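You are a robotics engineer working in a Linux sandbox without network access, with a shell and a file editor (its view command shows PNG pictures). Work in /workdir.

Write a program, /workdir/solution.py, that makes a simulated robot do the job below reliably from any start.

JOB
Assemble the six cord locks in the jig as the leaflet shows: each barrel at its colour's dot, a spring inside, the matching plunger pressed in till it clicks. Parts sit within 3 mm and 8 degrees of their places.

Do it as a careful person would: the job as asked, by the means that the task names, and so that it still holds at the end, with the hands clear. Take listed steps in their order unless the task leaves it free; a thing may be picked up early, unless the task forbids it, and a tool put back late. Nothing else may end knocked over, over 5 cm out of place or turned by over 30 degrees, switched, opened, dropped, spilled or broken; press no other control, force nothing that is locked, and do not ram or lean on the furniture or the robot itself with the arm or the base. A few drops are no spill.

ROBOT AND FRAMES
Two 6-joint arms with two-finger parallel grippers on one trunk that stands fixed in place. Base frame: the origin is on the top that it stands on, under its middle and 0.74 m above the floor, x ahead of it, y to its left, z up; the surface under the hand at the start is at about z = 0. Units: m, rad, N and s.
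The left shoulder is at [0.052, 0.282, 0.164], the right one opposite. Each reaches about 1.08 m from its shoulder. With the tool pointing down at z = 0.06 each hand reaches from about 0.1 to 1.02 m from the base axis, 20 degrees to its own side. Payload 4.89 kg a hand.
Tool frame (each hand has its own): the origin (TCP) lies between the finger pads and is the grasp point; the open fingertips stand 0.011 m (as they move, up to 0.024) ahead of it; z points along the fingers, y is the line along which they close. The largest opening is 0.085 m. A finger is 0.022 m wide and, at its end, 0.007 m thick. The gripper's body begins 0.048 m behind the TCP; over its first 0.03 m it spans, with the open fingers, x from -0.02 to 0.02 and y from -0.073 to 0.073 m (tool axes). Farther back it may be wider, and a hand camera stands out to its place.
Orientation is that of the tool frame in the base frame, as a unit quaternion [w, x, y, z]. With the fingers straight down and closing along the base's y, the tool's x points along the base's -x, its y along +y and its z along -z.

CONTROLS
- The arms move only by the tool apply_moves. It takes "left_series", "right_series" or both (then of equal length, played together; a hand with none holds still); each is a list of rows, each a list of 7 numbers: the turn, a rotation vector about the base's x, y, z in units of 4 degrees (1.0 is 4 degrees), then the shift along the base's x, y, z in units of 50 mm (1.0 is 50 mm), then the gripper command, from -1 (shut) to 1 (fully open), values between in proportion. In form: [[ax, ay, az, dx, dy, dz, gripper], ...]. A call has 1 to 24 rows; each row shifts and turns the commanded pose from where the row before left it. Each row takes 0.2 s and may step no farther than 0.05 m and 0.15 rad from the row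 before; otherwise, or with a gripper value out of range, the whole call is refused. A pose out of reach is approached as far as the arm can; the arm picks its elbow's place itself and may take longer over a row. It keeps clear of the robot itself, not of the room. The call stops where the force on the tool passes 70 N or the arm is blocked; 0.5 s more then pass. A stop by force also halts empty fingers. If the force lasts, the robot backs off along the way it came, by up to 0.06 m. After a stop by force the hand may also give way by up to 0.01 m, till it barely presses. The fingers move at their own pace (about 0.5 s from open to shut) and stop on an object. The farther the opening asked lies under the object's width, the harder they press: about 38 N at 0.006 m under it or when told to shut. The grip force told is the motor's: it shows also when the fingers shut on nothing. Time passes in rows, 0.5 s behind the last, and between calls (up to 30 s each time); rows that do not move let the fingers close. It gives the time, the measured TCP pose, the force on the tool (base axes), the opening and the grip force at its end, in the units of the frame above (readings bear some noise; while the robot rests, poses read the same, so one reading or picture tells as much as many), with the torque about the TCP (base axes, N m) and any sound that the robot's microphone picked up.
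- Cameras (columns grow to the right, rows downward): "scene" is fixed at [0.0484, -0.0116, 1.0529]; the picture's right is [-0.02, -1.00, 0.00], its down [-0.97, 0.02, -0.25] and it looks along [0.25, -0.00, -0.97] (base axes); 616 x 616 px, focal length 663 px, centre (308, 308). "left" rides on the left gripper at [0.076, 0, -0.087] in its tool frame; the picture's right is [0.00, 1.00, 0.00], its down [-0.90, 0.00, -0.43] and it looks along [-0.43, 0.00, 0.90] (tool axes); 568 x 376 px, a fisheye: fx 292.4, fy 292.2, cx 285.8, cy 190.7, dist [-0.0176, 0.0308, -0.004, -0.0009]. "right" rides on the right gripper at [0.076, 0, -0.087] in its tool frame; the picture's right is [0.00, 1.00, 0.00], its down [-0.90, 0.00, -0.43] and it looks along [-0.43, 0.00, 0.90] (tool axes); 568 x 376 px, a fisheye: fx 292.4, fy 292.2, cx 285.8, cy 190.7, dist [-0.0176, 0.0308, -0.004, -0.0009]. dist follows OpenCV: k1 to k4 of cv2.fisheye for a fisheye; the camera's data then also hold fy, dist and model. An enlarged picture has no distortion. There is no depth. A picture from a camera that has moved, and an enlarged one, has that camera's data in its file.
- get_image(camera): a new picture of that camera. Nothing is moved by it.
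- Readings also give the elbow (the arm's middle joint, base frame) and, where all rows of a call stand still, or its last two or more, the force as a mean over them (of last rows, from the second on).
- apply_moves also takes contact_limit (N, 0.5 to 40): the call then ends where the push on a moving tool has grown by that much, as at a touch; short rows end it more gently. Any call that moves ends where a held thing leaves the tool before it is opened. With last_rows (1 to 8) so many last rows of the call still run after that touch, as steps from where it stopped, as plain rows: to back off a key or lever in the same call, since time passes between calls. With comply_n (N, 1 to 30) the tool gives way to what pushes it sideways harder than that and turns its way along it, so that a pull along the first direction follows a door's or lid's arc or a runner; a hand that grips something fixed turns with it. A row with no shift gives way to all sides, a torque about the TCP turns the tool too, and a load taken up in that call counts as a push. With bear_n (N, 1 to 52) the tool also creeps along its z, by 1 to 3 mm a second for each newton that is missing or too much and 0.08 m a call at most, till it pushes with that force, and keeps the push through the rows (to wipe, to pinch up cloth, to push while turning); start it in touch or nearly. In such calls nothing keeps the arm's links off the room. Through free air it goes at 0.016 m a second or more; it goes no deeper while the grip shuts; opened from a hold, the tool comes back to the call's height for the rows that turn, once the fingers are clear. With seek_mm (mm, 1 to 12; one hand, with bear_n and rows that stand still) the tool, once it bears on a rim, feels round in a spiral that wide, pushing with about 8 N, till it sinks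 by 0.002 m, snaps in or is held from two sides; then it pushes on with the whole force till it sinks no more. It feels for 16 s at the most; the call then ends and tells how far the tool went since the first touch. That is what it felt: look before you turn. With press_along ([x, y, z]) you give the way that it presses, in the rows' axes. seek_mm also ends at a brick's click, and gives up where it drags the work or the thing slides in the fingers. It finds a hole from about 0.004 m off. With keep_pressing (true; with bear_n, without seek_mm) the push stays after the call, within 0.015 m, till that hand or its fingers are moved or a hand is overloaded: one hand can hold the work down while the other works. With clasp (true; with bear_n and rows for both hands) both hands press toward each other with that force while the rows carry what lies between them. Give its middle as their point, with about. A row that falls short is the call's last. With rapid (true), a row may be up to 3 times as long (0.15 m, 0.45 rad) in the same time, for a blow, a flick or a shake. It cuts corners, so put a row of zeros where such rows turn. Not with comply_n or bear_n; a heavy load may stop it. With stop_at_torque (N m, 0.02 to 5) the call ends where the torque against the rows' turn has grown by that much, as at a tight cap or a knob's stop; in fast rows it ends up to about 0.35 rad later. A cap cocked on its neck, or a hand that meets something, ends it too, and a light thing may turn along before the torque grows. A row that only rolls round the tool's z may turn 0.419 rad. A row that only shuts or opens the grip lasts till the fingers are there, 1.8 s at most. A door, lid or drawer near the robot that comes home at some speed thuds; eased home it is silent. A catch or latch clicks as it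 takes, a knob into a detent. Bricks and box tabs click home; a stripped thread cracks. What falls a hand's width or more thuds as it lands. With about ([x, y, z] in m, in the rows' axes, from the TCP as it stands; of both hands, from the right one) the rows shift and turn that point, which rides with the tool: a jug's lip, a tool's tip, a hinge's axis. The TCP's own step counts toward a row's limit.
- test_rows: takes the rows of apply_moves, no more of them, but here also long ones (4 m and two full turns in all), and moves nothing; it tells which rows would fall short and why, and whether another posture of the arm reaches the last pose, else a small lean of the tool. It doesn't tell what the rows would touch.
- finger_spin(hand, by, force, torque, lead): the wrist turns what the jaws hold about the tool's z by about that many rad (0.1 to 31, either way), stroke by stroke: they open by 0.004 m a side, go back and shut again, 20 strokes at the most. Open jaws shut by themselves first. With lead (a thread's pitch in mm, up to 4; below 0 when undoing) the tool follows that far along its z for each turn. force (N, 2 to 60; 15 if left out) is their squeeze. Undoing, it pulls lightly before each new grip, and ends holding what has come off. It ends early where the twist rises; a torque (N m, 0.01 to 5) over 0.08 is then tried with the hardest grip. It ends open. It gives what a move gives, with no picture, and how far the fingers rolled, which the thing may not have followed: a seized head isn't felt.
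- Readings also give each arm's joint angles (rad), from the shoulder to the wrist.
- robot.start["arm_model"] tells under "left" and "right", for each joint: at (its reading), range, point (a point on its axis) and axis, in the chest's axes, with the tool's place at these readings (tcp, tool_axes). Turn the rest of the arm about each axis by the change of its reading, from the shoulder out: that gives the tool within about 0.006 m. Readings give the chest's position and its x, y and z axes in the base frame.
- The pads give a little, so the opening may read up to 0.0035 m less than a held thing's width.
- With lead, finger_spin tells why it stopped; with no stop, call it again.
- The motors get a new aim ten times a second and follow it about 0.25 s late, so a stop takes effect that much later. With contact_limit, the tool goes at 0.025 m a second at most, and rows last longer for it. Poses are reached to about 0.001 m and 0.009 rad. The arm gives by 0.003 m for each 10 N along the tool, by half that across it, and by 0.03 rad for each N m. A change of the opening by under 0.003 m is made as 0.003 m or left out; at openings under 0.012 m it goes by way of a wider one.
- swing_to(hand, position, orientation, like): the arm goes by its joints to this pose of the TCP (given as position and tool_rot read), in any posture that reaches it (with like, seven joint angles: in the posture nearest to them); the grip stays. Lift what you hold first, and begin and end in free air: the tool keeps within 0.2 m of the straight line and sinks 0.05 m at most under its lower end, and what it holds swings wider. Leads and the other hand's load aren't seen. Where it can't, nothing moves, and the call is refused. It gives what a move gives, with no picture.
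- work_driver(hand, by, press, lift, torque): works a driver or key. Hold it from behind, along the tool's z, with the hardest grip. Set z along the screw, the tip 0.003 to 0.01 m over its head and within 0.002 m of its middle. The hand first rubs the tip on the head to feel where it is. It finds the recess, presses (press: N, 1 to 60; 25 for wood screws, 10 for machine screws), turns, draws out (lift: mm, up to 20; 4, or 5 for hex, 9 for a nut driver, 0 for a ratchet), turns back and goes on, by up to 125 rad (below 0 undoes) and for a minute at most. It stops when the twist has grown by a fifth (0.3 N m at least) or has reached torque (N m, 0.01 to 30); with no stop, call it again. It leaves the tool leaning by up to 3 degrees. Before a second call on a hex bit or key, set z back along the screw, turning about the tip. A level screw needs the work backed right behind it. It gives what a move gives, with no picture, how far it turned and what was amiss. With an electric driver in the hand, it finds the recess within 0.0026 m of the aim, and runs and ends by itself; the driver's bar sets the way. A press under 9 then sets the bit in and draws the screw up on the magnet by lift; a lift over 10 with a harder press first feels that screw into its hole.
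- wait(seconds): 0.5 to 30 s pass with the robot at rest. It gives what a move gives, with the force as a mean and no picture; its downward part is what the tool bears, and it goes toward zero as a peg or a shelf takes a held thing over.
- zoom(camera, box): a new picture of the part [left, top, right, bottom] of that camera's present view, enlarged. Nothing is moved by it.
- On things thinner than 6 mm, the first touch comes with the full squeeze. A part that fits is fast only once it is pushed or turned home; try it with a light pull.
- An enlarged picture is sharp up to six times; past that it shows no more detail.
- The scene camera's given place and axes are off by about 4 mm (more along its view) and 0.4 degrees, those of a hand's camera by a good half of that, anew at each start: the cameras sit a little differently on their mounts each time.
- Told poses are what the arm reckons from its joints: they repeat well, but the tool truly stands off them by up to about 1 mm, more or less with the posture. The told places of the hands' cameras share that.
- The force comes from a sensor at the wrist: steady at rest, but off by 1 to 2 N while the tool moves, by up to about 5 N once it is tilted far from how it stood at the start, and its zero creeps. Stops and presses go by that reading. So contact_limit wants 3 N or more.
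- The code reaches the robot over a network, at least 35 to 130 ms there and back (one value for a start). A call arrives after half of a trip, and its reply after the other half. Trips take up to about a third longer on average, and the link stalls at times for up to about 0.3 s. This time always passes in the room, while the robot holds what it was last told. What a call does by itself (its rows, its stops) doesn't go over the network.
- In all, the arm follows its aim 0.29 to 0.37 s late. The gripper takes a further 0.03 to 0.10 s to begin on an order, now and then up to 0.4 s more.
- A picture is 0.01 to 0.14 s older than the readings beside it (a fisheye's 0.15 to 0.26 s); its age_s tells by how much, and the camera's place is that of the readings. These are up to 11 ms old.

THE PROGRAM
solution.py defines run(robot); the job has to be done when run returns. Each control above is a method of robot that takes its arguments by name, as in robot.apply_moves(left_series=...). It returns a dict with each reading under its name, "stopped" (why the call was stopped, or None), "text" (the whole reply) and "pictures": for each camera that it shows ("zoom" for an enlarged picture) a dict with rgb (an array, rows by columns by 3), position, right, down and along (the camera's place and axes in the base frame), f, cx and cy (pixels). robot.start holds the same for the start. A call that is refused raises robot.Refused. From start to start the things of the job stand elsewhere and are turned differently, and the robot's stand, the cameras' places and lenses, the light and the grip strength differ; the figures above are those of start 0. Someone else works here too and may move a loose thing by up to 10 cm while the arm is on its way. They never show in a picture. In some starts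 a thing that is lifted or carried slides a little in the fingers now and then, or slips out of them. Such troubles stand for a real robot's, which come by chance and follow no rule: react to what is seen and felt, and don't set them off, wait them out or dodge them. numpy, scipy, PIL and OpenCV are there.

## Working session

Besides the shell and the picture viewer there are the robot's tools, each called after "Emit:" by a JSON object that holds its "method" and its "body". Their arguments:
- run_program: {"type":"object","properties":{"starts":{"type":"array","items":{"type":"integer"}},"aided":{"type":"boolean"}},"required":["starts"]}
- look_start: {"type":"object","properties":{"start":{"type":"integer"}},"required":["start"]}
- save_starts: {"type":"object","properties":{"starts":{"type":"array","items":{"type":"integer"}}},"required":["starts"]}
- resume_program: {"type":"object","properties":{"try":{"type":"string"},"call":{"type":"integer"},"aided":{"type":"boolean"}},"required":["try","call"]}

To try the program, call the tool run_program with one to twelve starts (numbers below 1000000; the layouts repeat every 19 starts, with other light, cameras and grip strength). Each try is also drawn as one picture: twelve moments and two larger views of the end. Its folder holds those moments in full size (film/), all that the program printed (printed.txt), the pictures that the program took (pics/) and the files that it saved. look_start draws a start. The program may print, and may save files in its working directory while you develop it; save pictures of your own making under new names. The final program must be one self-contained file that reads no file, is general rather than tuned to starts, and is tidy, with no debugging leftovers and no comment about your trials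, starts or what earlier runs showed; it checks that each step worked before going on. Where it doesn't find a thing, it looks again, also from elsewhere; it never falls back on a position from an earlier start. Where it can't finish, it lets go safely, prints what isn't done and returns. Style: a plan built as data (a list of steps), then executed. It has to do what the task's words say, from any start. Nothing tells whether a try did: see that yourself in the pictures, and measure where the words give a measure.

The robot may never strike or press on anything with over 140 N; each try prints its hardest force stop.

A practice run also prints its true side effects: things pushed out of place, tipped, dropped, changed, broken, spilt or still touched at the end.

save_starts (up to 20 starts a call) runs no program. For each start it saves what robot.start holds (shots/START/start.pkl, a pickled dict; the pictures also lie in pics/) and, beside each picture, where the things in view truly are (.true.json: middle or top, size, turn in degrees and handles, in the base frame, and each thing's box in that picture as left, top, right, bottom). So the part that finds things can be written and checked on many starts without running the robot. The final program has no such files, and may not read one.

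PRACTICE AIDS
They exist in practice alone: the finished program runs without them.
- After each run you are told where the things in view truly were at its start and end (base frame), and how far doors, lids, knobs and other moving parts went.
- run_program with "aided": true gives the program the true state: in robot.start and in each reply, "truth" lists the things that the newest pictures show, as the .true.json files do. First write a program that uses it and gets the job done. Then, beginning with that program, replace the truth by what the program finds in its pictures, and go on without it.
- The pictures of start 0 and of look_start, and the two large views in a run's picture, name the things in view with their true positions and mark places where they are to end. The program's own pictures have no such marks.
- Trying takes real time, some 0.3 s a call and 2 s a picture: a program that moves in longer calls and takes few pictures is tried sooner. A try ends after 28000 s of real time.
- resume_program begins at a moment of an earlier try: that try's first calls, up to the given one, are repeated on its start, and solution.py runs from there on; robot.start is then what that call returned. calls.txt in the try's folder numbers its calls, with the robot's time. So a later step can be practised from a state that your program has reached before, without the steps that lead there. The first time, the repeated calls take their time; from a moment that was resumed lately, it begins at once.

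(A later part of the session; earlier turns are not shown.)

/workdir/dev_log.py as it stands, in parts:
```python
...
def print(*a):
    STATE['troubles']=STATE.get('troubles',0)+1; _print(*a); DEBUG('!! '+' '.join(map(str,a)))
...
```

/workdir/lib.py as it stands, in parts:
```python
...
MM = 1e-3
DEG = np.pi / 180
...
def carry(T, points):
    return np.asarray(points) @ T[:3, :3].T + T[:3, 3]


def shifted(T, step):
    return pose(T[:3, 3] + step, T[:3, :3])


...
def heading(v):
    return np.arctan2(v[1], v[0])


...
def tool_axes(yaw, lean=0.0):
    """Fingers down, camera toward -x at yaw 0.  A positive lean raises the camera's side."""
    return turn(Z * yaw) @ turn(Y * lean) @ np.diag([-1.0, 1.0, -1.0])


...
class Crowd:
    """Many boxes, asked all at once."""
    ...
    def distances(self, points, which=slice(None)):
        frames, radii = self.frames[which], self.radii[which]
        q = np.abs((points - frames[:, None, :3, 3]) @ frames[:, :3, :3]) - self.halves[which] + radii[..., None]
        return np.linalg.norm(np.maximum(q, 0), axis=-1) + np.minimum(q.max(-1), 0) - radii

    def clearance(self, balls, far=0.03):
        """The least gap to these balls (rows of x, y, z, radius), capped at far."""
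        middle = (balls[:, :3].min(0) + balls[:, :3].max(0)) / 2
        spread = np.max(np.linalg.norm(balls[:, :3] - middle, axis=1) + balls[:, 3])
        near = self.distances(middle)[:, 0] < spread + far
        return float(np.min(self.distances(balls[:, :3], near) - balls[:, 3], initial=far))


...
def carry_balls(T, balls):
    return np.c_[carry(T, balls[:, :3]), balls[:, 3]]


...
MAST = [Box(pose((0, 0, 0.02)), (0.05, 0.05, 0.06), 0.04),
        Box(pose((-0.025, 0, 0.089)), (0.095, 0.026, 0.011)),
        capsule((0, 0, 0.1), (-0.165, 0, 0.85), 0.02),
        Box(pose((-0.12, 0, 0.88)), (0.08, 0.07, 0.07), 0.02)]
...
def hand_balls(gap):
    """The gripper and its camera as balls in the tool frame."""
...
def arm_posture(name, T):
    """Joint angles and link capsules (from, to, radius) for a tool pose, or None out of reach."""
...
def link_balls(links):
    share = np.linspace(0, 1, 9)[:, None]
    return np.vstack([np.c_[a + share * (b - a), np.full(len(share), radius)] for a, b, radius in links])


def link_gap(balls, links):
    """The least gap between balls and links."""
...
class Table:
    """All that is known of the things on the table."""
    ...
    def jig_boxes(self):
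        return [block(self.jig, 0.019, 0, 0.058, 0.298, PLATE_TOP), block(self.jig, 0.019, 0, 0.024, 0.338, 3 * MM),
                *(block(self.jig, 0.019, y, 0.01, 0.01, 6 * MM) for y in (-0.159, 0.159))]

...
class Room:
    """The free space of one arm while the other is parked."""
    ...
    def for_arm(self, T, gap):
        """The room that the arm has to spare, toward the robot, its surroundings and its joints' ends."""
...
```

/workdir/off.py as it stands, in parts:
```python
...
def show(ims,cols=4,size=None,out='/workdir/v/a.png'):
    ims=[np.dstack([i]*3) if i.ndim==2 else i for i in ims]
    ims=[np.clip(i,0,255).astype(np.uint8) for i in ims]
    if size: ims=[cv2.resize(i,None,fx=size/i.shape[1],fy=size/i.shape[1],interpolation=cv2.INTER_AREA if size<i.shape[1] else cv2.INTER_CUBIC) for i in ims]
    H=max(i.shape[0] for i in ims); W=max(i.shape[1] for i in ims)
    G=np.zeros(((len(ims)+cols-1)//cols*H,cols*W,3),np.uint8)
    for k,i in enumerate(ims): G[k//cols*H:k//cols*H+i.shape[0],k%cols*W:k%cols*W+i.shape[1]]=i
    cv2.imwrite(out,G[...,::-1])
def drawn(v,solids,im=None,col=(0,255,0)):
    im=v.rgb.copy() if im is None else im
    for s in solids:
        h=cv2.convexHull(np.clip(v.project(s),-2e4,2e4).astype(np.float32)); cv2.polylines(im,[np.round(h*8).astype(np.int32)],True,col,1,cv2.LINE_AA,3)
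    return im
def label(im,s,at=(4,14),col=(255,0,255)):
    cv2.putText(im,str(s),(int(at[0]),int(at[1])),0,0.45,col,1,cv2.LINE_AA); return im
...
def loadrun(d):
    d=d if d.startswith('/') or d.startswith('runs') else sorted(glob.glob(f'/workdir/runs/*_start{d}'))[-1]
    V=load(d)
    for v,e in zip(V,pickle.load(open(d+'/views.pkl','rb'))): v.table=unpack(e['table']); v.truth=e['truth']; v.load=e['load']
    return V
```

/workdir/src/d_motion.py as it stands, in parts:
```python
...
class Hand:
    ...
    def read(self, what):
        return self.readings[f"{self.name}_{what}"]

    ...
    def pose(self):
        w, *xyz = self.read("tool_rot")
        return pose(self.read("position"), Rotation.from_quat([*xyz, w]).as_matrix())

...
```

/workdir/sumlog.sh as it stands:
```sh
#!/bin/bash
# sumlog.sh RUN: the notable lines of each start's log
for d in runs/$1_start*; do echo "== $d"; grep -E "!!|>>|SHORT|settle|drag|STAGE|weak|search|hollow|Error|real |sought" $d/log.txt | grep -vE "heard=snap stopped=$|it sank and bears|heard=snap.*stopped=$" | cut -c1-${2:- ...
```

Emit:
{"method": "run_program", "body": {"starts": [48,49,50,51,52,54,55,56], "aided": true}}

```text
start 48: the program ran to its end; ended at 818 s after 558 calls; force stops 0; side effects: none; picture: runs/029_start48/film.png
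truly, at the start (base frame, m): red barrel middle [0.278, 0.257, 0.018], turned -83.0 degrees; small spring middle [0.214, 0.136, 0.008], turned 92.0 degrees; red barrel middle [0.235, 0.303, 0.018], turned -105.0 degrees; blue barrel middle [0.232, 0.213, 0.018], turned -88.0 degrees; small spring middle [0.254, -0.179, 0.008], turned 108.0 degrees; blue barrel middle [0.279, 0.302, 0.018], turned -71.0 degrees; yellow barrel middle [0.233, 0.258, 0.018], turned -97.0 degrees; small spring middle [0.233, -0.234, 0.008], turned 64.0 degrees; yellow barrel middle [0.277, 0.212, 0.018], turned -80.0 degrees; red plunger middle [0.217, -0.374, 0.017], turned -85.0 degrees; red plunger middle [0.265, -0.415, 0.017], turned -85.0 degrees; blue plunger middle [0.367, -0.175, 0.007], turned -14.0 degrees; blue plunger middle [0.262, -0.37, 0.017], turned -85.0 degrees; yellow plunger middle [0.384, -0.349, 0.007], turned 73.0 degrees; leaflet middle [0.517, -0.083, 0.133], turned -87.0 degrees; plunger holder middle [0.239, -0.372, 0.008], turned -85.0 degrees
truly, at the end (base frame, m): red barrel middle [0.295, 0.032, 0.026], turned -90.0 degrees; red barrel middle [0.295, -0.012, 0.026], turned -88.0 degrees; blue barrel middle [0.295, -0.102, 0.026], turned -90.0 degrees; blue barrel middle [0.295, -0.057, 0.026], turned -93.0 degrees; yellow barrel middle [0.295, -0.147, 0.026], turned 88.0 degrees; yellow barrel middle [0.295, -0.192, 0.026], turned -90.0 degrees; red plunger middle [0.295, 0.032, 0.042], turned -90.0 degrees; red plunger middle [0.295, -0.012, 0.042], turned 92.0 degrees; blue plunger middle [0.295, -0.057, 0.042], turned 87.0 degrees; blue plunger middle [0.295, -0.102, 0.042], turned 90.0 degrees; yellow plunger middle [0.295, -0.192, 0.042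], turned -90.0 degrees; yellow plunger middle [0.295, -0.147, 0.042], turned 89.0 degrees
All six cord locks are assembled.

start 49: the program ran to its end; ended at 1033 s after 683 calls; force stops 0; side effects: none; picture: runs/029_start49/film.png
truly, at the start (base frame, m): red barrel middle [0.251, 0.304, 0.018], turned -94.0 degrees; small spring middle [0.245, 0.06, 0.008], turned 66.0 degrees; red barrel middle [0.216, 0.357, 0.018], turned -116.0 degrees; small spring middle [0.233, 0.006, 0.008], turned 78.0 degrees; blue barrel middle [0.198, 0.269, 0.018], turned -99.0 degrees; blue barrel middle [0.26, 0.348, 0.018], turned -82.0 degrees; yellow barrel middle [0.207, 0.313, 0.018], turned -108.0 degrees; yellow barrel middle [0.242, 0.26, 0.018], turned -91.0 degrees; red plunger middle [0.173, -0.261, 0.017], turned -90.0 degrees; red plunger middle [0.247, -0.382, 0.007], turned 28.0 degrees; blue plunger middle [0.286, -0.268, 0.007], turned -88.0 degrees; blue plunger middle [0.218, -0.261, 0.017], turned -90.0 degrees; yellow plunger middle [0.173, -0.306, 0.017], turned -90.0 degrees; yellow plunger middle [0.339, -0.212, 0.007], turned -44.0 degrees; leaflet middle [0.542, 0.073, 0.133], turned -97.0 degrees
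truly, at the end (base frame, m): red barrel middle [0.295, 0.083, 0.026], turned 86.0 degrees; red barrel middle [0.295, 0.038, 0.026], turned 90.0 degrees; blue barrel middle [0.295, -0.007, 0.026], turned 94.0 degrees; blue barrel middle [0.295, -0.053, 0.026], turned -90.0 degrees; yellow barrel middle [0.295, -0.143, 0.026], turned 89.0 degrees; yellow barrel middle [0.295, -0.098, 0.026], turned -94.0 degrees; red plunger middle [0.295, 0.038, 0.042], turned -91.0 degrees; red plunger middle [0.295, 0.083, 0.042], turned 89.0 degrees; blue plunger middle [0.295, -0.007, 0.042], turned 90.0 degrees; blue plunger middle [0.295, -0.053, 0.042], turned -90.0 degrees; yellow plunger middle [0.295, -0.143, 0.042], turned -91.0 degrees; yellow plunger middle [0.295, -0.098, 0.042], turned -92.0 degrees
set the barrel in seat 4: the arm fell short
set the spring in seat 3: the fingers met something 2 mm too early
set the spring in seat 6: the fingers met something 3 mm too early
set the spring in seat 6: the fingers met something 2 mm too early
All six cord locks are assembled.

start 50: the program ran to its end; ended at 901 s after 612 calls; force stops 0; side effects: none; picture: runs/029_start50/film.png
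truly, at the start (base frame, m): red barrel middle [0.268, 0.324, 0.018], turned -83.0 degrees; small spring middle [0.177, 0.158, 0.008], turned 32.0 degrees; red barrel middle [0.223, 0.369, 0.018], turned -105.0 degrees; small spring middle [0.183, 0.089, 0.008], turned 138.0 degrees; blue barrel middle [0.222, 0.28, 0.018], turned -88.0 degrees; small spring middle [0.093, 0.0, 0.008], turned -70.0 degrees; blue barrel middle [0.268, 0.369, 0.018], turned -71.0 degrees; small spring middle [0.188, -0.009, 0.008], turned 12.0 degrees; yellow barrel middle [0.223, 0.325, 0.018], turned -97.0 degrees; yellow barrel middle [0.267, 0.279, 0.018], turned -80.0 degrees; small spring middle [0.278, -0.022, 0.008], turned 164.0 degrees; red plunger middle [0.325, -0.398, 0.007], turned 164.0 degrees; blue plunger middle [0.311, -0.063, 0.007], turned 112.0 degrees; blue plunger middle [0.25, -0.321, 0.007], turned -151.0 degrees; yellow plunger middle [0.342, -0.109, 0.007], turned -60.0 degrees; leaflet middle [0.483, 0.048, 0.133], turned -86.0 degrees
truly, at the end (base frame, m): red barrel middle [0.245, 0.088, 0.026], turned -89.0 degrees; red barrel middle [0.245, 0.132, 0.026], turned -88.0 degrees; blue barrel middle [0.245, -0.003, 0.026], turned -88.0 degrees; blue barrel middle [0.245, 0.042, 0.026], turned -90.0 degrees; yellow barrel middle [0.245, -0.092, 0.026], turned -90.0 degrees; yellow barrel middle [0.245, -0.048, 0.026], turned -93.0 degrees; red plunger middle [0.245, 0.088, 0.042], turned 89.0 degrees; red plunger middle [0.245, 0.132, 0.042], turned -88.0 degrees; blue plunger middle [0.245, 0.042, 0.042], turned 90.0 degrees; blue plunger middle [0.245, -0.003, 0.042], turned -90.0 degrees; yellow plunger middle [0.245, -0.092, 0.042], turned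 -90.0 degrees; yellow plunger middle [0.245, -0.048, 0.042], turned -90.0 degrees
All six cord locks are assembled.

start 51: the program ran to its end; ended at 882 s after 645 calls; force stops 0; side effects: none; picture: runs/029_start51/film.png
truly, at the start (base frame, m): red barrel middle [0.273, 0.236, 0.018], turned -112.0 degrees; small spring middle [0.224, 0.114, 0.008], turned 53.0 degrees; red barrel middle [0.257, 0.297, 0.018], turned -134.0 degrees; small spring middle [0.415, 0.069, 0.008], turned -161.0 degrees; blue barrel middle [0.212, 0.22, 0.018], turned -117.0 degrees; small spring middle [0.205, -0.017, 0.008], turned 109.0 degrees; blue barrel middle [0.296, 0.274, 0.018], turned -100.0 degrees; small spring middle [0.166, -0.164, 0.008], turned 57.0 degrees; yellow barrel middle [0.234, 0.258, 0.018], turned -126.0 degrees; small spring middle [0.179, -0.104, 0.008], turned 108.0 degrees; yellow barrel middle [0.251, 0.197, 0.018], turned -109.0 degrees; small spring middle [0.287, -0.198, 0.008], turned -149.0 degrees; red plunger middle [0.217, -0.356, 0.017], turned -80.0 degrees; red plunger middle [0.525, -0.386, 0.007], turned 66.0 degrees; blue plunger middle [0.269, -0.24, 0.007], turned -151.0 degrees; blue plunger middle [0.336, -0.35, 0.007], turned 139.0 degrees
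truly, at the end (base frame, m): red barrel middle [0.345, 0.037, 0.026], turned 90.0 degrees; red barrel middle [0.345, 0.083, 0.026], turned -94.0 degrees; blue barrel middle [0.345, -0.007, 0.026], turned 91.0 degrees; blue barrel middle [0.345, -0.052, 0.026], turned 93.0 degrees; yellow barrel middle [0.345, -0.097, 0.026], turned -88.0 degrees; yellow barrel middle [0.345, -0.142, 0.026], turned 92.0 degrees; red plunger middle [0.345, 0.037, 0.042], turned -90.0 degrees; red plunger middle [0.345, 0.083, 0.042], turned 89.0 degrees; blue plunger middle [0.345, -0.007, 0.042], turned -90.0 degrees; blue plunger middle [0.345, -0.052, 0.042], turned 89.0 degrees; yellow plunger middle [0.345, -0.142, 0.042], turned 92.0 degrees; yellow plunger middle [0.345, -0.097, 0.042], turned 93.0 degrees
All six cord locks are assembled.

start 52: the program ran to its end; ended at 1119 s after 735 calls; force stops 0; side effects: none; picture: runs/029_start52/film.png
truly, at the start (base frame, m): red barrel middle [0.25, 0.383, 0.018], turned -106.0 degrees; small spring middle [0.212, 0.179, 0.017], turned -89.0 degrees; red barrel middle [0.228, 0.443, 0.018], turned -128.0 degrees; small spring middle [0.114, 0.213, 0.008], turned 38.0 degrees; blue barrel middle [0.19, 0.361, 0.018], turned -111.0 degrees; small spring middle [0.148, -0.016, 0.008], turned -90.0 degrees; blue barrel middle [0.269, 0.424, 0.018], turned -94.0 degrees; small spring middle [0.119, 0.055, 0.008], turned 112.0 degrees; yellow barrel middle [0.209, 0.402, 0.018], turned -120.0 degrees; small spring middle [0.167, 0.062, 0.008], turned -49.0 degrees; yellow barrel middle [0.231, 0.342, 0.018], turned -103.0 degrees; small spring middle [0.109, -0.012, 0.008], turned 70.0 degrees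; red plunger middle [0.108, -0.125, 0.007], turned 129.0 degrees; red plunger middle [0.308, -0.265, 0.017], turned -90.0 degrees; blue plunger middle [0.239, -0.073, 0.007], turned 131.0 degrees; blue plunger middle [0.394, -0.069, 0.007], turned 145.0 degrees
truly, at the end (base frame, m): red barrel middle [0.295, 0.137, 0.026], turned 90.0 degrees; red barrel middle [0.295, 0.182, 0.026], turned -86.0 degrees; blue barrel middle [0.295, 0.093, 0.026], turned 87.0 degrees; blue barrel middle [0.295, 0.048, 0.026], turned -90.0 degrees; yellow barrel middle [0.295, 0.003, 0.026], turned 94.0 degrees; yellow barrel middle [0.295, -0.043, 0.026], turned 90.0 degrees; red plunger middle [0.295, 0.182, 0.042], turned 90.0 degrees; red plunger middle [0.295, 0.137, 0.042], turned -89.0 degrees; blue plunger middle [0.295, 0.093, 0.042], turned 90.0 degrees; blue plunger middle [0.295, 0.048, 0.042], turned 91.0 degrees; yellow plunger middle [0.295, 0.003, 0.042], turned 93.0 degrees; yellow plunger middle [0.295, -0.043, 0.042], turned 91.0 degrees
set the spring in seat 2: it does not sit in its seat
set the plunger in seat 3: the fingers met something 2 mm too early
set the plunger in seat 4: the fingers met something 7 mm too early
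All six cord locks are assembled.

start 54: the program ran to its end; ended at 912 s after 610 calls; force stops 0; side effects: none; picture: runs/029_start54/film.png
truly, at the start (base frame, m): red barrel middle [0.339, 0.281, 0.018], turned -53.0 degrees; red barrel middle [0.278, 0.299, 0.018], turned -75.0 degrees; small spring middle [0.176, 0.108, 0.008], turned -155.0 degrees; blue barrel middle [0.321, 0.22, 0.018], turned -58.0 degrees; small spring middle [0.393, -0.036, 0.008], turned 105.0 degrees; blue barrel middle [0.317, 0.32, 0.018], turned -41.0 degrees; small spring middle [0.272, -0.178, 0.008], turned -28.0 degrees; yellow barrel middle [0.299, 0.259, 0.018], turned -67.0 degrees; small spring middle [0.224, -0.199, 0.008], turned 44.0 degrees; yellow barrel middle [0.36, 0.241, 0.018], turned -50.0 degrees; small spring middle [0.204, -0.141, 0.008], turned -106.0 degrees; red plunger middle [0.249, -0.386, 0.007], turned -53.0 degrees; red plunger middle [0.402, -0.438, 0.007], turned 23.0 degrees; blue plunger middle [0.306, -0.262, 0.017], turned -113.0 degrees; blue plunger middle [0.492, -0.347, 0.007], turned -36.0 degrees; yellow plunger middle [0.367, -0.458, 0.007], turned -97.0 degrees
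truly, at the end (base frame, m): red barrel middle [0.345, 0.083, 0.026], turned -89.0 degrees; red barrel middle [0.345, 0.038, 0.026], turned -89.0 degrees; blue barrel middle [0.345, -0.052, 0.026], turned 90.0 degrees; blue barrel middle [0.345, -0.008, 0.026], turned -89.0 degrees; yellow barrel middle [0.345, -0.097, 0.026], turned -88.0 degrees; yellow barrel middle [0.345, -0.142, 0.026], turned 93.0 degrees; red plunger middle [0.345, 0.038, 0.042], turned 91.0 degrees; red plunger middle [0.345, 0.083, 0.042], turned 91.0 degrees; blue plunger middle [0.345, -0.052, 0.042], turned -90.0 degrees; blue plunger middle [0.345, -0.008, 0.042], turned 91.0 degrees; yellow plunger middle [0.345, -0.142, 0.042], turned 93.0 degrees; yellow plunger middle [0.345, -0.097, 0.042], turned 91.0 degrees
All six cord locks are assembled.

start 55: the program ran to its end; ended at 785 s after 561 calls; force stops 0; side effects: none; picture: runs/029_start55/film.png
truly, at the start (base frame, m): red barrel middle [0.267, 0.322, 0.018], turned -82.0 degrees; red barrel middle [0.222, 0.367, 0.018], turned -104.0 degrees; blue barrel middle [0.222, 0.277, 0.018], turned -87.0 degrees; blue barrel middle [0.267, 0.367, 0.018], turned -70.0 degrees; yellow barrel middle [0.222, 0.322, 0.018], turned -96.0 degrees; small spring middle [0.331, 0.032, 0.008], turned 39.0 degrees; yellow barrel middle [0.267, 0.277, 0.018], turned -79.0 degrees; red plunger middle [0.202, -0.321, 0.017], turned -63.0 degrees; red plunger middle [0.262, -0.341, 0.017], turned -63.0 degrees; blue plunger middle [0.182, -0.126, 0.007], turned 76.0 degrees; blue plunger middle [0.242, -0.301, 0.017], turned -63.0 degrees; yellow plunger middle [0.222, -0.361, 0.017], turned -63.0 degrees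; yellow plunger middle [0.394, -0.167, 0.007], turned 161.0 degrees; leaflet middle [0.512, 0.135, 0.133], turned -77.0 degrees; barrel tray middle [0.244, 0.322, 0.006], turned -90.0 degrees
truly, at the end (base frame, m): red barrel middle [0.295, 0.132, 0.026], turned -90.0 degrees; red barrel middle [0.295, 0.087, 0.026], turned -90.0 degrees; blue barrel middle [0.295, -0.002, 0.026], turned -92.0 degrees; blue barrel middle [0.295, 0.043, 0.026], turned -87.0 degrees; yellow barrel middle [0.295, -0.093, 0.026], turned -89.0 degrees; yellow barrel middle [0.295, -0.047, 0.026], turned -86.0 degrees; red plunger middle [0.295, 0.087, 0.042], turned -90.0 degrees; red plunger middle [0.295, 0.132, 0.042], turned -90.0 degrees; blue plunger middle [0.295, 0.043, 0.042], turned -87.0 degrees; blue plunger middle [0.295, -0.002, 0.042], turned 91.0 degrees; yellow plunger middle [0.295, -0.093, 0.042], turned -90.0 degrees; yellow plunger middle [0.295, -0.047, 0.042], turned 93.0 degrees
All six cord locks are assembled.

start 56: the program ran to its end; ended at 1105 s after 705 calls; force stops 0; side effects: none; picture: runs/029_start56/film.png
truly, at the start (base frame, m): red barrel middle [0.281, 0.386, 0.018], turned -117.0 degrees; small spring middle [0.192, 0.14, 0.008], turned 113.0 degrees; red barrel middle [0.27, 0.449, 0.018], turned -139.0 degrees; small spring middle [0.227, 0.169, 0.008], turned 161.0 degrees; blue barrel middle [0.219, 0.375, 0.018], turned -122.0 degrees; small spring middle [0.167, 0.043, 0.008], turned -64.0 degrees; blue barrel middle [0.307, 0.423, 0.018], turned -105.0 degrees; small spring middle [0.18, 0.096, 0.008], turned -140.0 degrees; yellow barrel middle [0.244, 0.412, 0.018], turned -131.0 degrees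; small spring middle [0.262, -0.028, 0.017], turned -87.0 degrees; yellow barrel middle [0.256, 0.349, 0.018], turned -114.0 degrees; small spring middle [0.206, -0.068, 0.008], turned -160.0 degrees; red plunger middle [0.312, -0.22, 0.017], turned -90.0 degrees; red plunger middle [0.457, -0.249, 0.007], turned 100.0 degrees; blue plunger middle [0.225, -0.148, 0.007], turned -132.0 degrees; blue plunger middle [0.398, -0.152, 0.007], turned -179.0 degrees
truly, at the end (base frame, m): red barrel middle [0.345, 0.137, 0.026], turned 90.0 degrees; red barrel middle [0.345, 0.182, 0.026], turned 87.0 degrees; blue barrel middle [0.345, 0.093, 0.026], turned 93.0 degrees; blue barrel middle [0.345, 0.048, 0.026], turned 87.0 degrees; yellow barrel middle [0.345, -0.042, 0.026], turned 92.0 degrees; yellow barrel middle [0.345, 0.003, 0.026], turned 87.0 degrees; red plunger middle [0.345, 0.137, 0.042], turned -90.0 degrees; red plunger middle [0.345, 0.182, 0.042], turned 90.0 degrees; blue plunger middle [0.345, 0.093, 0.042], turned 90.0 degrees; blue plunger middle [0.345, 0.048, 0.042], turned 90.0 degrees; yellow plunger middle [0.345, -0.042, 0.042], turned 90.0 degrees; yellow plunger middle [0.345, 0.003, 0.042], turned 90.0 degrees
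All six cord locks are assembled.
```

```bash
cd /workdir; ./sumlog.sh 029 200 | grep -v sought; for s in 49 52; do echo "=== $s"; grep -B4 -A3 '!!' runs/029_start$s/log.txt | cut -c1-210; done
```

```text
== runs/029_start48
[113 v20 c79] hollow 40 192
[818 v85 c558] !! All six cord locks are assembled.
real 735 cpu 19
== runs/029_start49
[225 v27 c157] SHORT right aim [200.8 270.4  76.3] 72/10 is [207.  250.6  87.5] 74/10 J [1.17, 0.65, 0.0, 1.33, 1.82, 1.59, -0.12] t: 224.0
[225 v27 c157] !! set the barrel in seat 4: the arm fell short
[247 v30 c167] hollow 19 155
[432 v46 c287] !! set the spring in seat 3: the fingers met something 2 mm too early
[535 v58 c363] !! set the spring in seat 6: the fingers met something 3 mm too early
[558 v61 c378] !! set the spring in seat 6: the fingers met something 2 mm too early
[771 v80 c518] blue plunger for 3 at [ 286.3 -268.4    7.5] right c3.1 3/0>-90/0 STAGE
[1033 v103 c683] !! All six cord locks are assembled.
real 949 cpu 29
== runs/029_start50
[634 v69 c442] blue plunger for 3 at [310.9 -63.6   6.9] left c3.1 -160/0>-44/0 STAGE
[901 v92 c612] !! All six cord locks are assembled.
real 826 cpu 24
== runs/029_start51
[586 v74 c428] weak gap 19.6 asked 13.9 F 0.3
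[882 v104 c645] !! All six cord locks are assembled.
real 791 cpu 21
== runs/029_start52
[110 v20 c79] hollow 25 137
[382 v44 c260] !! set the spring in seat 2: it does not sit in its seat
[626 v76 c431] yellow plunger for 1 at [ 143.4 -160.4    6.9] right c3.1 -77/0>45/-0 STAGE
[735 v85 c495] !! set the plunger in seat 3: the fingers met something 2 mm too early
[745 v87 c503] blue plunger for 2 at [393.3 -69.5   6.8] right c2.9 54/0>91/-0 STAGE
[841 v95 c560] blue plunger for 3 at [238.6 -72.9   7. ] right c2.9 40/0>1/-0 STAGE
[853 v96 c567] !! set the plunger in seat 4: the fingers met something 7 mm too early
[862 v98 c575] blue plunger for 3 at [238.6 -73.    6.7] left c3.5 -140/0>-89/0 STAGE
[1119 v120 c735] !! All six cord locks are assembled.
real 980 cpu 30
== runs/029_start54
[208 v27 c145] weak gap 14.7 asked 10.4 F 0.1
[434 v52 c312] yellow plunger for 0 at [ 367.4 -457.     6.7] right c2.9 175/0>-47/-0 STAGE
[719 v74 c482] red plunger for 4 at [ 249.2 -386.4    6.9] right c4.2 38/20>88/20 STAGE
[911 v93 c610] !! All six cord locks are assembled.
real 775 cpu 19
== runs/029_start55
[76 v17 c57] hollow 39 191
[132 v23 c90] hollow 37 195
[785 v86 c561] !! All six cord locks are assembled.
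real 750 cpu 19
== runs/029_start56
[624 v64 c409] yellow plunger for 1 at [ 334.2 -123.2    6.9] right c4.3 119/0>90/-0 STAGE
[738 v73 c478] blue plunger for 2 at [ 398.2 -152.5    6.7] right c4.8 -1/-0>0/-0 STAGE
[993 v91 c625] red plunger for 5 at [ 456.7 -249.8    7.2] right c3.5 8/0>-89/-0 STAGE
[1106 v104 c705] !! All six cord locks are assembled.
real 964 cpu 27
=== 49
left_elbow: [-0.029, 0.414, 0.5799]
right_position: [0.2067, 0.2509, 0.0873]
right_tool_rot: [-0.069, -0.597, 0.798, -0.054]
right_force: [0.3, 0.5, -1.
[225 v27 c157] !! set the barrel in seat 4: the arm fell short
[240 v29 c164] inspect blue barrel -> blue barrel [198.2 269.1  16.4] axis [-0.  0. 10.] x [ 1.5  9.9 -0. ] q 0.96
[247 v30 c167] hollow 19 155
[247 v30 c167] blue barrel for 3 at [198.2 269.1  16.4] left c1.3 81/-20>-90/-20 
--
[421 v45 c280] top barrel share 1.00 off 0.9 -1.3
[421 v45 c280] content 1 yellow holds 1 dark 0.08 ring 6.5 rim 150
[421 v45 c280] steel spring for 2 at [245.   61.6   8. ] right c0.9 45/0>90/0 
[427 v46 c284] refit [ 0.1 -1.7  0. ] 0 q 0.93
[432 v46 c287] !! set the spring in seat 3: the fingers met something 2 mm too early
[433 v46 c288] steel spring for 2 at [141.2  10.5   8. ] right c0.8 45/0>90/0 
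[437 v47 c291] refit [ 0.6 -1.3 -0. ] 0 q 0.87
[444 v47 c296] grip gap 7.6 of 8.0 F 37.3 off [ 0.4 -0.  -0.6]
--
[514 v55 c350] content 4 red holds 1 dark 0.07 ring 5.5 rim 125
[521 v57 c356] inspect steel spring -> steel spring [244.5  59.8   7.8] axis [ 0. -0. 10.] x [10.   0.9 -0. ] q 0.90
[521 v57 c356] steel spring for 5 at [244.5  59.8   7.8] right c0.9 -40/0>90/0 
[530 v58 c360] refit [ 0.9 -0.2 -0. ] -0 q 0.94
[535 v58 c363] !! set the spring in seat 6: the fingers met something 3 mm too early
[543 v60 c370] inspect steel spring -> steel spring [245.7  60.2   8.2] axis [-0. -0. 10.] x [ 9.9 -1.1  0. ] q 0.86
[543 v60 c370] steel spring for 5 at [245.7  60.2   8.2] right c0.9 144/0>90/0 
[554 v61 c375] refit [-0.8 -0.6 -0. ] -0 q 0.97
[558 v61 c378] !! set the spring in seat 6: the fingers met something 2 mm too early
[567 v63 c385] inspect steel spring -> steel spring [244.6  59.6   7.8] axis [ 0. -0. 10.] x [10.  -0.7 -0. ] q 0.81
[567 v63 c385] steel spring for 5 at [244.6  59.6   7.8] right c0.8 11/0>90/0 
[574 v64 c389] refit [ 1.1  0.7 -0. ] -0 q 0.95
--
[1028 v103 c682] TRUE red barrel [295  83  26] y86.0 t0; red plunger [295  83  42] y89.0 t0
[1028 v103 c682] top barrel share 0.76 off 2.3 -1.8
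[1028 v103 c682] content 5 red holds 3 dark 1.02 ring -0.1 rim 131
[1028 v103 c682] top plunger share 1.00 off 2.1 -0.4
[1033 v103 c683] !! All six cord locks are assembled.
real 949 cpu 29
=== 52
[377 v43 c257] content 1 yellow holds 1 dark 0.11 ring 1.9 rim 173
[382 v44 c260] TRUE yellow barrel [295   3  26] y90.0 t0; small spring [295   3  22] y12.0 t0
[382 v44 c260] top barrel share 1.00 off 0.2 0.4
[382 v44 c260] content 1 yellow holds 1 dark 0.12 ring 1.6 rim 159
[382 v44 c260] !! set the spring in seat 2: it does not sit in its seat
[419 v54 c291] survey 10 views 10 parts racks 2 tray True lacking [('spring', 'steel')]
[425 v55 c294] TRUE yellow barrel [295   3  26] y90.0 t0; small spring [295   3  22] y12.0 t0
[425 v55 c294] top barrel share 1.00 off 0.7 0.4
--
[715 v82 c480] press 1 force 20 [-0.6, -1.3, 18.3] z 52.1 True
[724 v84 c488] inspect blue plunger -> blue plunger [238.7 -72.9   6.9] axis [7.6 6.3 1.7] x [-6.5  7.6  0.8] q 0.95
[724 v84 c488] blue plunger for 2 at [238.7 -72.9   6.9] right c3.7 40/30>-0/-50 
[730 v85 c492] refit [-0.1 -0.2 -0. ] -0 q 0.96
[735 v85 c495] !! set the plunger in seat 3: the fingers met something 2 mm too early
[745 v87 c503] inspect blue plunger -> blue plunger [393.3 -69.5   6.8] axis [5.8 8.  1.7] x [-8.1  5.7  1.3] q 0.97
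[745 v87 c503] blue plunger for 2 at [393.3 -69.5   6.8] right c2.9 54/0>91/-0 STAGE
[752 v88 c507] refit [ 0. -0. -0.] -0 q 0.96
--
[832 v93 c552] press 2 force 20 [-0.9, 0.1, 19.0] z 52.0 True
[841 v95 c560] inspect blue plunger -> blue plunger [238.6 -72.9   7. ] axis [7.6 6.3 1.7] x [-6.5  7.5  1.3] q 0.95
[841 v95 c560] blue plunger for 3 at [238.6 -72.9   7. ] right c2.9 40/0>1/-0 STAGE
[849 v96 c564] refit [-0.  -0.3 -0. ] -0 q 0.92
[853 v96 c567] !! set the plunger in seat 4: the fingers met something 7 mm too early
[862 v98 c575] inspect blue plunger -> blue plunger [238.6 -73.    6.7] axis [7.6 6.3 1.7] x [-6.5  7.4  1.4] q 0.93
[862 v98 c575] blue plunger for 3 at [238.6 -73.    6.7] left c3.5 -140/0>-89/0 STAGE
[876 v99 c580] refit [ 0.  -0.4  0. ] -0 q 0.96
--
[1115 v120 c734] TRUE red barrel [295 182  26] y-86.0 t0; red plunger [295 182  42] y90.0 t0
[1115 v120 c734] top barrel share 0.88 off 0.6 -0.1
[1115 v120 c734] content 5 red holds 3 dark 1.00 ring -0.1 rim 172
[1115 v120 c734] top plunger share 1.00 off 0.7 -0.2
[1119 v120 c735] !! All six cord locks are assembled.
real 980 cpu 30
```

```bash
cd /workdir && sed -n 60,100p off.py; grep -A12 SHORT runs/029_start49/log.txt | cut -c1-200 | head -30; grep -h "^\[.*top " runs/02[2349]*/log.txt | awk '{print $9}' | sort -n | awk '{a[NR]=$1} END{print NR, a[int(NR/2)], a[int(NR*.9)], a[int(NR*.99)], a[NR]}'; grep -h "^\[.*top " runs/02[2349]*/log.txt | awk '{print $7}' | sort -n | head -20 | tr '\n' ' '
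```

```text
def merged_truth(i):
    out=[]
    for t in truth(i):
        if not any(np.linalg.norm(np.subtract(t['centre'],o['centre']))<0.003 for o in out): out.append(t)
    return out
KINDS={k.name:k for k in (BARREL,SPRING,PLUNGER)}
def stored(i):
    d=pickle.load(open('/workdir/tables.pkl','rb'))[i]; tb=Table(); tb.jig=d['jig']; tb.tray=d['tray']
    tb.racks={KINDS[n]:Box(*v) for n,v in d['racks'].items()}; tb.leaflet=Box(*d['leaflet'])
    tb.seats=[Seat(k,c) for k,c in enumerate(['yellow','yellow','blue','blue','red','red'])]
    tb.parts=[Part(KINDS[k],c,T,f,s,q) for k,c,T,f,s,q in d['parts']]
    return tb
def plan_view(tb,res=1.6*MM):
    im=np.full((int(0.75/res),int(1.2/res),3),235,np.uint8)
    px=lambda p:np.round(np.c_[(0.6-p[:,1])/res,(0.68-p[:,0])/res]).astype(np.int32)
    def poly(p,c): cv2.fillConvexPoly(im,cv2.convexHull(px(p)),c)
    for b in [tb.leaflet]: poly(b.corners(),(255,255,255))
    for b in tb.racks.values(): poly(b.corners(),(200,160,110))
    for b in tb.tray_boxes()[:1]+tb.jig_boxes()[:2]: poly(b.corners(),(160,160,170))
    for b in tb.rings(): poly(b.corners(),(60,60,60))
    for n in SIDE: cv2.circle(im,tuple(px(arm_base(n)[None])[0]),int(0.075/res),(120,170,220),-1)
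    cv2.circle(im,tuple(px(np.zeros((1,3)))[0]),int(0.05/res),(70,70,70),-1)
    for p in tb.parts:
        for s in p.solids(): poly(s,{'red':(220,0,0),'blue':(0,0,220),'yellow':(220,190,0),'steel':(0,150,0)}[p.colour])
    return im
KINDS=(BARREL,SPRING,PLUNGER); KN={k.name:k for k in KINDS}
def DEBUG(s): print(s)
def unpack(d):
    tb=Table(); tb.jig=d['jig']; tb.tray=d['tray']
    tb.racks={KN[n]:Box(*v) for n,v in d['racks'].items()}; tb.leaflet=Box(*d['leaflet']) if d['leaflet'] else None
    tb.seats=[Seat(k,c,tuple(KN[n] for n in h)) for k,(c,h) in enumerate(d.get('seats') or [(c,[]) for c in ['yellow','yellow','blue','blue','red','red']])] 
    tb.parts=[Part(KN[k],c,T,f,s,q) for k,c,T,f,s,q in d['parts']]
    return tb
def stored(i): return unpack(pickle.load(open('/workdir/tables.pkl','rb'))[i])
def loadrun(d):
    d=d if d.startswith('/') or d.startswith('runs') else sorted(glob.glob(f'/workdir/runs/*_start{d}'))[-1]
    V=load(d)
    for v,e in zip(V,pickle.load(open(d+'/views.pkl','rb'))): v.table=unpack(e['table']); v.truth=e['truth']; v.load=e['load']
    return V
[225 v27 c157] SHORT right aim [200.8 270.4  76.3] 72/10 is [207.  250.6  87.5] 74/10 J [1.17, 0.65, 0.0, 1.33, 1.82, 1.59, -0.12] t: 224.0
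left_position: [0.3796, 0.2844, 0.5792]
left_tool_rot: [0.001, 0.001, 1.0, 0.002]
left_force: [0.1, -0.7, -0.1]
left_torque: [0.09, 0.02, 0.01]
left_finger_gap: 0.0275
left_finger_force: 0.2
left_joint angles: [0.007, -0.209, 0.0, 1.117, 0.909, 1.574, 0.005]
left_elbow: [-0.029, 0.414, 0.5799]
right_position: [0.2067, 0.2509, 0.0873]
right_tool_rot: [-0.069, -0.597, 0.798, -0.054]
right_force: [0.3, 0.5, -1.
[225 v27 c157] !! set the barrel in seat 4: the arm fell short
735 0.8 1.5 2.1 2.3
0.00 0.00 0.01 0.02 0.05 0.07 0.09 0.09 0.10 0.11 0.26 0.35 0.35 0.35 0.35 0.37 0.38 0.40 0.42 0.42 
```

```bash
cd /workdir && cat > t12.py <<'EOF'
exec(open('off.py').read())
A=loadrun('runs/029_start49'); B=loadrun('runs/029_start52')
ims=[label(A[k].rgb.copy(),f'49 {k} {A[k].tag}') for k in (46,58,61,64)]+[label(B[k].rgb.copy(),f'52 {k} {B[k].tag}') for k in (84,85,96,99)]
show(ims,4,380)
EOF
python t12.py
```

```text
(no output)
```

View /workdir/v/a.png

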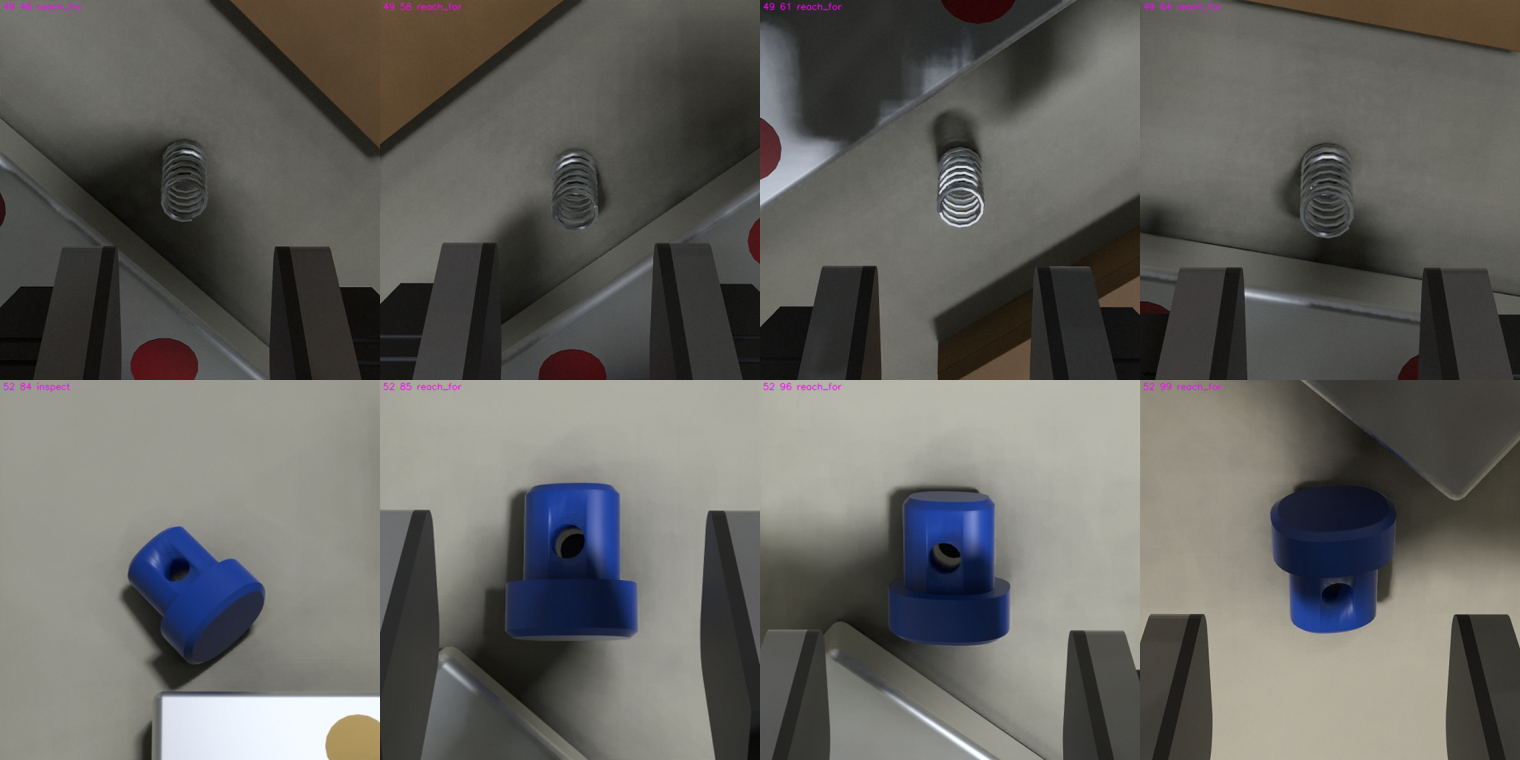

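```bash
cd /workdir && cat > t12.py <<'EOF'
exec(open('off.py').read())
A=loadrun('runs/029_start49'); B=loadrun('runs/029_start52')
ims=[]
def top(tb): return carry(tb.jig,[[x,y,0.012] for x in(-0.01,0.048) for y in(-0.149,0.149)])
for V,ks in((A,(46,61,64)),(B,(84,96,99))):
    for k in ks:
        v=V[k]; ims.append(label(drawn(v,[top(v.table)]),f'{k}'))
    print(V[-1].table.jig[:3,3],heading(V[-1].table.jig[:3,0])/DEG)
show(ims,3,480)
for V in (A,B):
    for v in V:
        if v.tag=='survey' and v.picture['f']<1000 and abs(v.eye[2])<0.35: print(v.eye, v.picture['f'])
EOF
python t12.py
```

```text
[ 0.273 -0.03  -0.   ] -0.4984742965135831
[0.272 0.07  0.   ] -0.11235140643546769
[ 0.273 -0.028  0.273] 474.0
[0.274 0.072 0.271] 470.0
```

View /workdir/v/a.png

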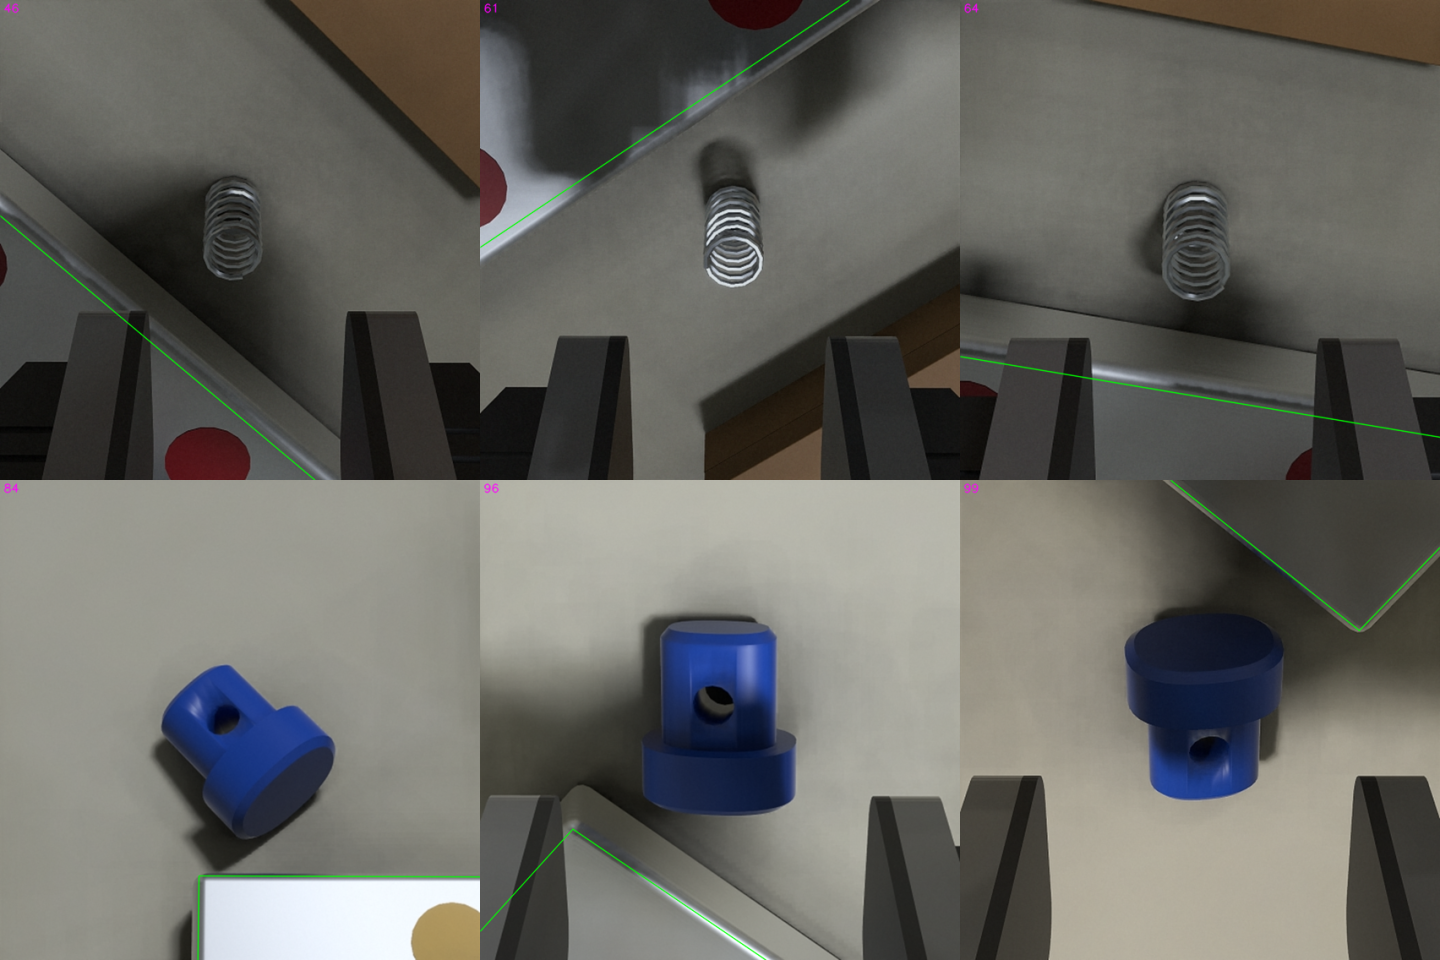

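```bash
cd /workdir && cat > t12.py <<'EOF'
exec(open('off.py').read())
A=loadrun('runs/029_start49'); B=loadrun('runs/029_start52')
for V,ks,sh in((A,(46,58,61,64),[(.1,-1.7),(.9,-.2),(-.8,-.6),(1.1,.7)]),(B,(85,96,99),[(0,0)]*3)):
    for k,s in zip(ks,sh):
        v=V[k]; T=shifted(v.tool,np.r_[s,-35]*MM); C=Crowd(v.table.jig_boxes()[:1]); b=carry_balls(T,hand_balls(round(v.gap,3)))
        d=C.distances(b[:,:3])[0]-b[:,3]; i=np.argmin(d)
        print(k,f'gap {v.gap*1000:.1f} clear {d[i]*1000:.1f}',hand_balls(round(v.gap,3))[i]*1000,'tipz',b[:,2].min().round(4),T[:3,3]*1000)
EOF
python t12.py; grep -h "^\[.*jig " runs/02[2349]*/log.txt | cut -d' ' -f4-
```

```text
46 gap 19.9 clear 1.5 [-10.083 -16.6    22.26    0.   ] tipz 0.0104 [243.4  58.4  34.7]
58 gap 19.9 clear 1.5 [-10.765  16.6    20.922   0.   ] tipz 0.0094 [243.7  61.3  33.7]
61 gap 19.9 clear 2.2 [ 10.765 -16.6    20.922   0.   ] tipz 0.0098 [243.5  60.4  34.1]
64 gap 19.9 clear 4.6 [-10.765 -16.6    20.922   0.   ] tipz 0.0099 [245.5  60.8  34.2]
85 gap 32.0 clear 2.2 [-11.   -16.    14.02   0.  ] tipz 0.0059 [247.7 -65.6  30. ]
96 gap 32.0 clear 2.9 [-11.   -16.    18.67   0.  ] tipz 0.0051 [240.4 -72.2  28.6]
99 gap 32.0 clear 3.4 [11.   22.6  18.67  0.  ] tipz 0.0051 [239.9 -71.8  28.6]
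jig [-1.5 -0.4  0. ] [321.1  69.5   0. ] 0.1 1.00
jig [-0.  -0.5  0. ] [271.9 119.8   0. ] 0.0 1.00
jig [0.4 0.3 0. ] [272.7 -29.9   0. ] 0.0 1.00
jig [-0.8  0.9  0. ] [321.9 -29.8   0. ] 0.1 1.00
jig [0.3 1.  0. ] [321.5  69.9   0. ] -0.0 1.00
jig [0.7 0.9 0. ] [270.7  20.    0. ] -0.3 1.00
jig [ 0.8 -1.   0. ] [272.5  19.1   0. ] 0.2 1.00
jig [-0.8  1.1  0. ] [271.8  19.9   0. ] -0.5 1.00
jig [ 0.5  1.1 -0. ] [322.2  70.3  -0. ] 0.2 1.00
jig [-1.   0.6  0. ] [221.2  71.    0. ] -0.2 1.00
jig [-0.8  0.8  0. ] [221.4  71.2   0. ] -0.1 1.00
jig [ 1.   0.8 -0. ] [272.4 -80.3  -0. ] 0.1 1.00
jig [ 0.7 -1.1 -0. ] [273.  -30.2  -0. ] -0.5 1.00
jig [-0.2  0.7  0. ] [222.4  20.1   0. ] -0.2 1.00
jig [ 1.9  2.4 -0. ] [322.2 -28.8  -0. ] -0.3 1.00
jig [ 0.2 -0.1  0. ] [272.3  70.2   0. ] -0.1 1.00
jig [-1.5 -0.4 -0. ] [322.8 -30.   -0. ] -0.1 1.00
jig [ 0.6 -2.5  0. ] [272.3  18.8   0. ] 0.3 1.00
jig [0.2 1.4 0. ] [322.1  70.8   0. ] -0.2 1.00
```

```bash
cd /workdir && cat > t12.py <<'EOF'
exec(open('off.py').read())
M=Crowd(MAST); tb=Table()
for P,y in(((0.2008,0.2704,0.0763),72),((0.207,0.2506,0.0875),74)):
    T=pose(P,tool_axes(y*DEG,10*DEG)); J,L=arm_posture('right',T); R=Room(tb,'right'); hand=carry_balls(T,hand_balls(0.027))
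    print(J,R.for_arm(T,0.027)); print([round(M.clearance(link_balls([l]),1),3) for l in L]); print([round(link_gap(link_balls([l]),R.other),3) for l in L],[round(link_gap(hand,[l]),3) for l in R.other])
    print([(a.round(2),b.round(2)) for a,b,r in L[2:]])
EOF
python t12.py; cat runs/029_start49/calls.txt | sed -n 152,159p;  grep -B3 SHORT runs/029_start49/log.txt | cut -c1-200; ls runs/029_start49
```

```text
[ 1.183  0.705  1.271  1.802  1.584 -0.073] 0.0023149932236947307
[0.312, 0.278, 0.092, 0.073, 0.212, 0.256, 0.237, 0.286]
[np.float64(0.566), np.float64(0.524), np.float64(0.287), np.float64(0.273), np.float64(0.188), np.float64(0.081), np.float64(0.067), np.float64(0.058)] [np.float64(0.074), np.float64(0.017), np.float64(0.028), np.float64(0.323), np.float64(0.357), np.float64(0.517), np.float64(0.516), np.float64(0.451), np.float64(0.297)]
[(array([-0.07, -0.37,  0.16]), array([ 0.04, -0.11,  0.49])), (array([ 0.15, -0.16,  0.49]), array([ 0.03, -0.11,  0.49])), (array([ 0.16, -0.16,  0.49]), array([0.29, 0.17, 0.33])), (array([0.31, 0.16, 0.33]), array([0.19, 0.21, 0.33])), (array([0.17, 0.21, 0.33]), array([0.21, 0.31, 0.31])), (array([0.21, 0.31, 0.33]), array([0.21, 0.3 , 0.23]))]
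[ 1.166  0.654  1.33   1.811  1.592 -0.123] 0.0077556862168354085
[0.312, 0.276, 0.104, 0.085, 0.219, 0.248, 0.229, 0.278]
[np.float64(0.566), np.float64(0.522), np.float64(0.299), np.float64(0.284), np.float64(0.185), np.float64(0.094), np.float64(0.079), np.float64(0.067)] [np.float64(0.094), np.float64(0.023), np.float64(0.033), np.float64(0.317), np.float64(0.357), np.float64(0.506), np.float64(0.504), np.float64(0.439), np.float64(0.285)]
[(array([-0.07, -0.37,  0.16]), array([ 0.03, -0.13,  0.5 ])), (array([ 0.14, -0.17,  0.5 ]), array([ 0.02, -0.12,  0.5 ])), (array([ 0.16, -0.18,  0.5 ]), array([0.3 , 0.15, 0.34])), (array([0.31, 0.14, 0.34]), array([0.19, 0.19, 0.34])), (array([0.17, 0.19, 0.35]), array([0.22, 0.29, 0.33])), (array([0.22, 0.29, 0.35]), array([0.21, 0.28, 0.24]))]
152 219.2 s apply_moves
153 220.4 s wait
154 220.5 s zoom
155 221.6 s apply_moves
156 224.0 s apply_moves
157 225.1 s wait
158 229.9 s apply_moves
159 233.5 s apply_moves
[220 v27 c154] top barrel share 1.00 off 1.2 2.1
[220 v27 c154] content 2 blue holds 0 dark 0.11 ring -0.6 rim 139
[220 v27 c154] blue barrel for 3 at [199.9 267.6  17.2] right c1.6 72/10>90/10 
[225 v27 c157] SHORT right aim [200.8 270.4  76.3] 72/10 is [207.  250.6  87.5] 74/10 J [1.17, 0.65, 0.0, 1.33, 1.82, 1.59, -0.12] t: 224.0
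calls.txt
film
film.png
log.txt
pics
printed.txt
solution.py
views.pkl
```

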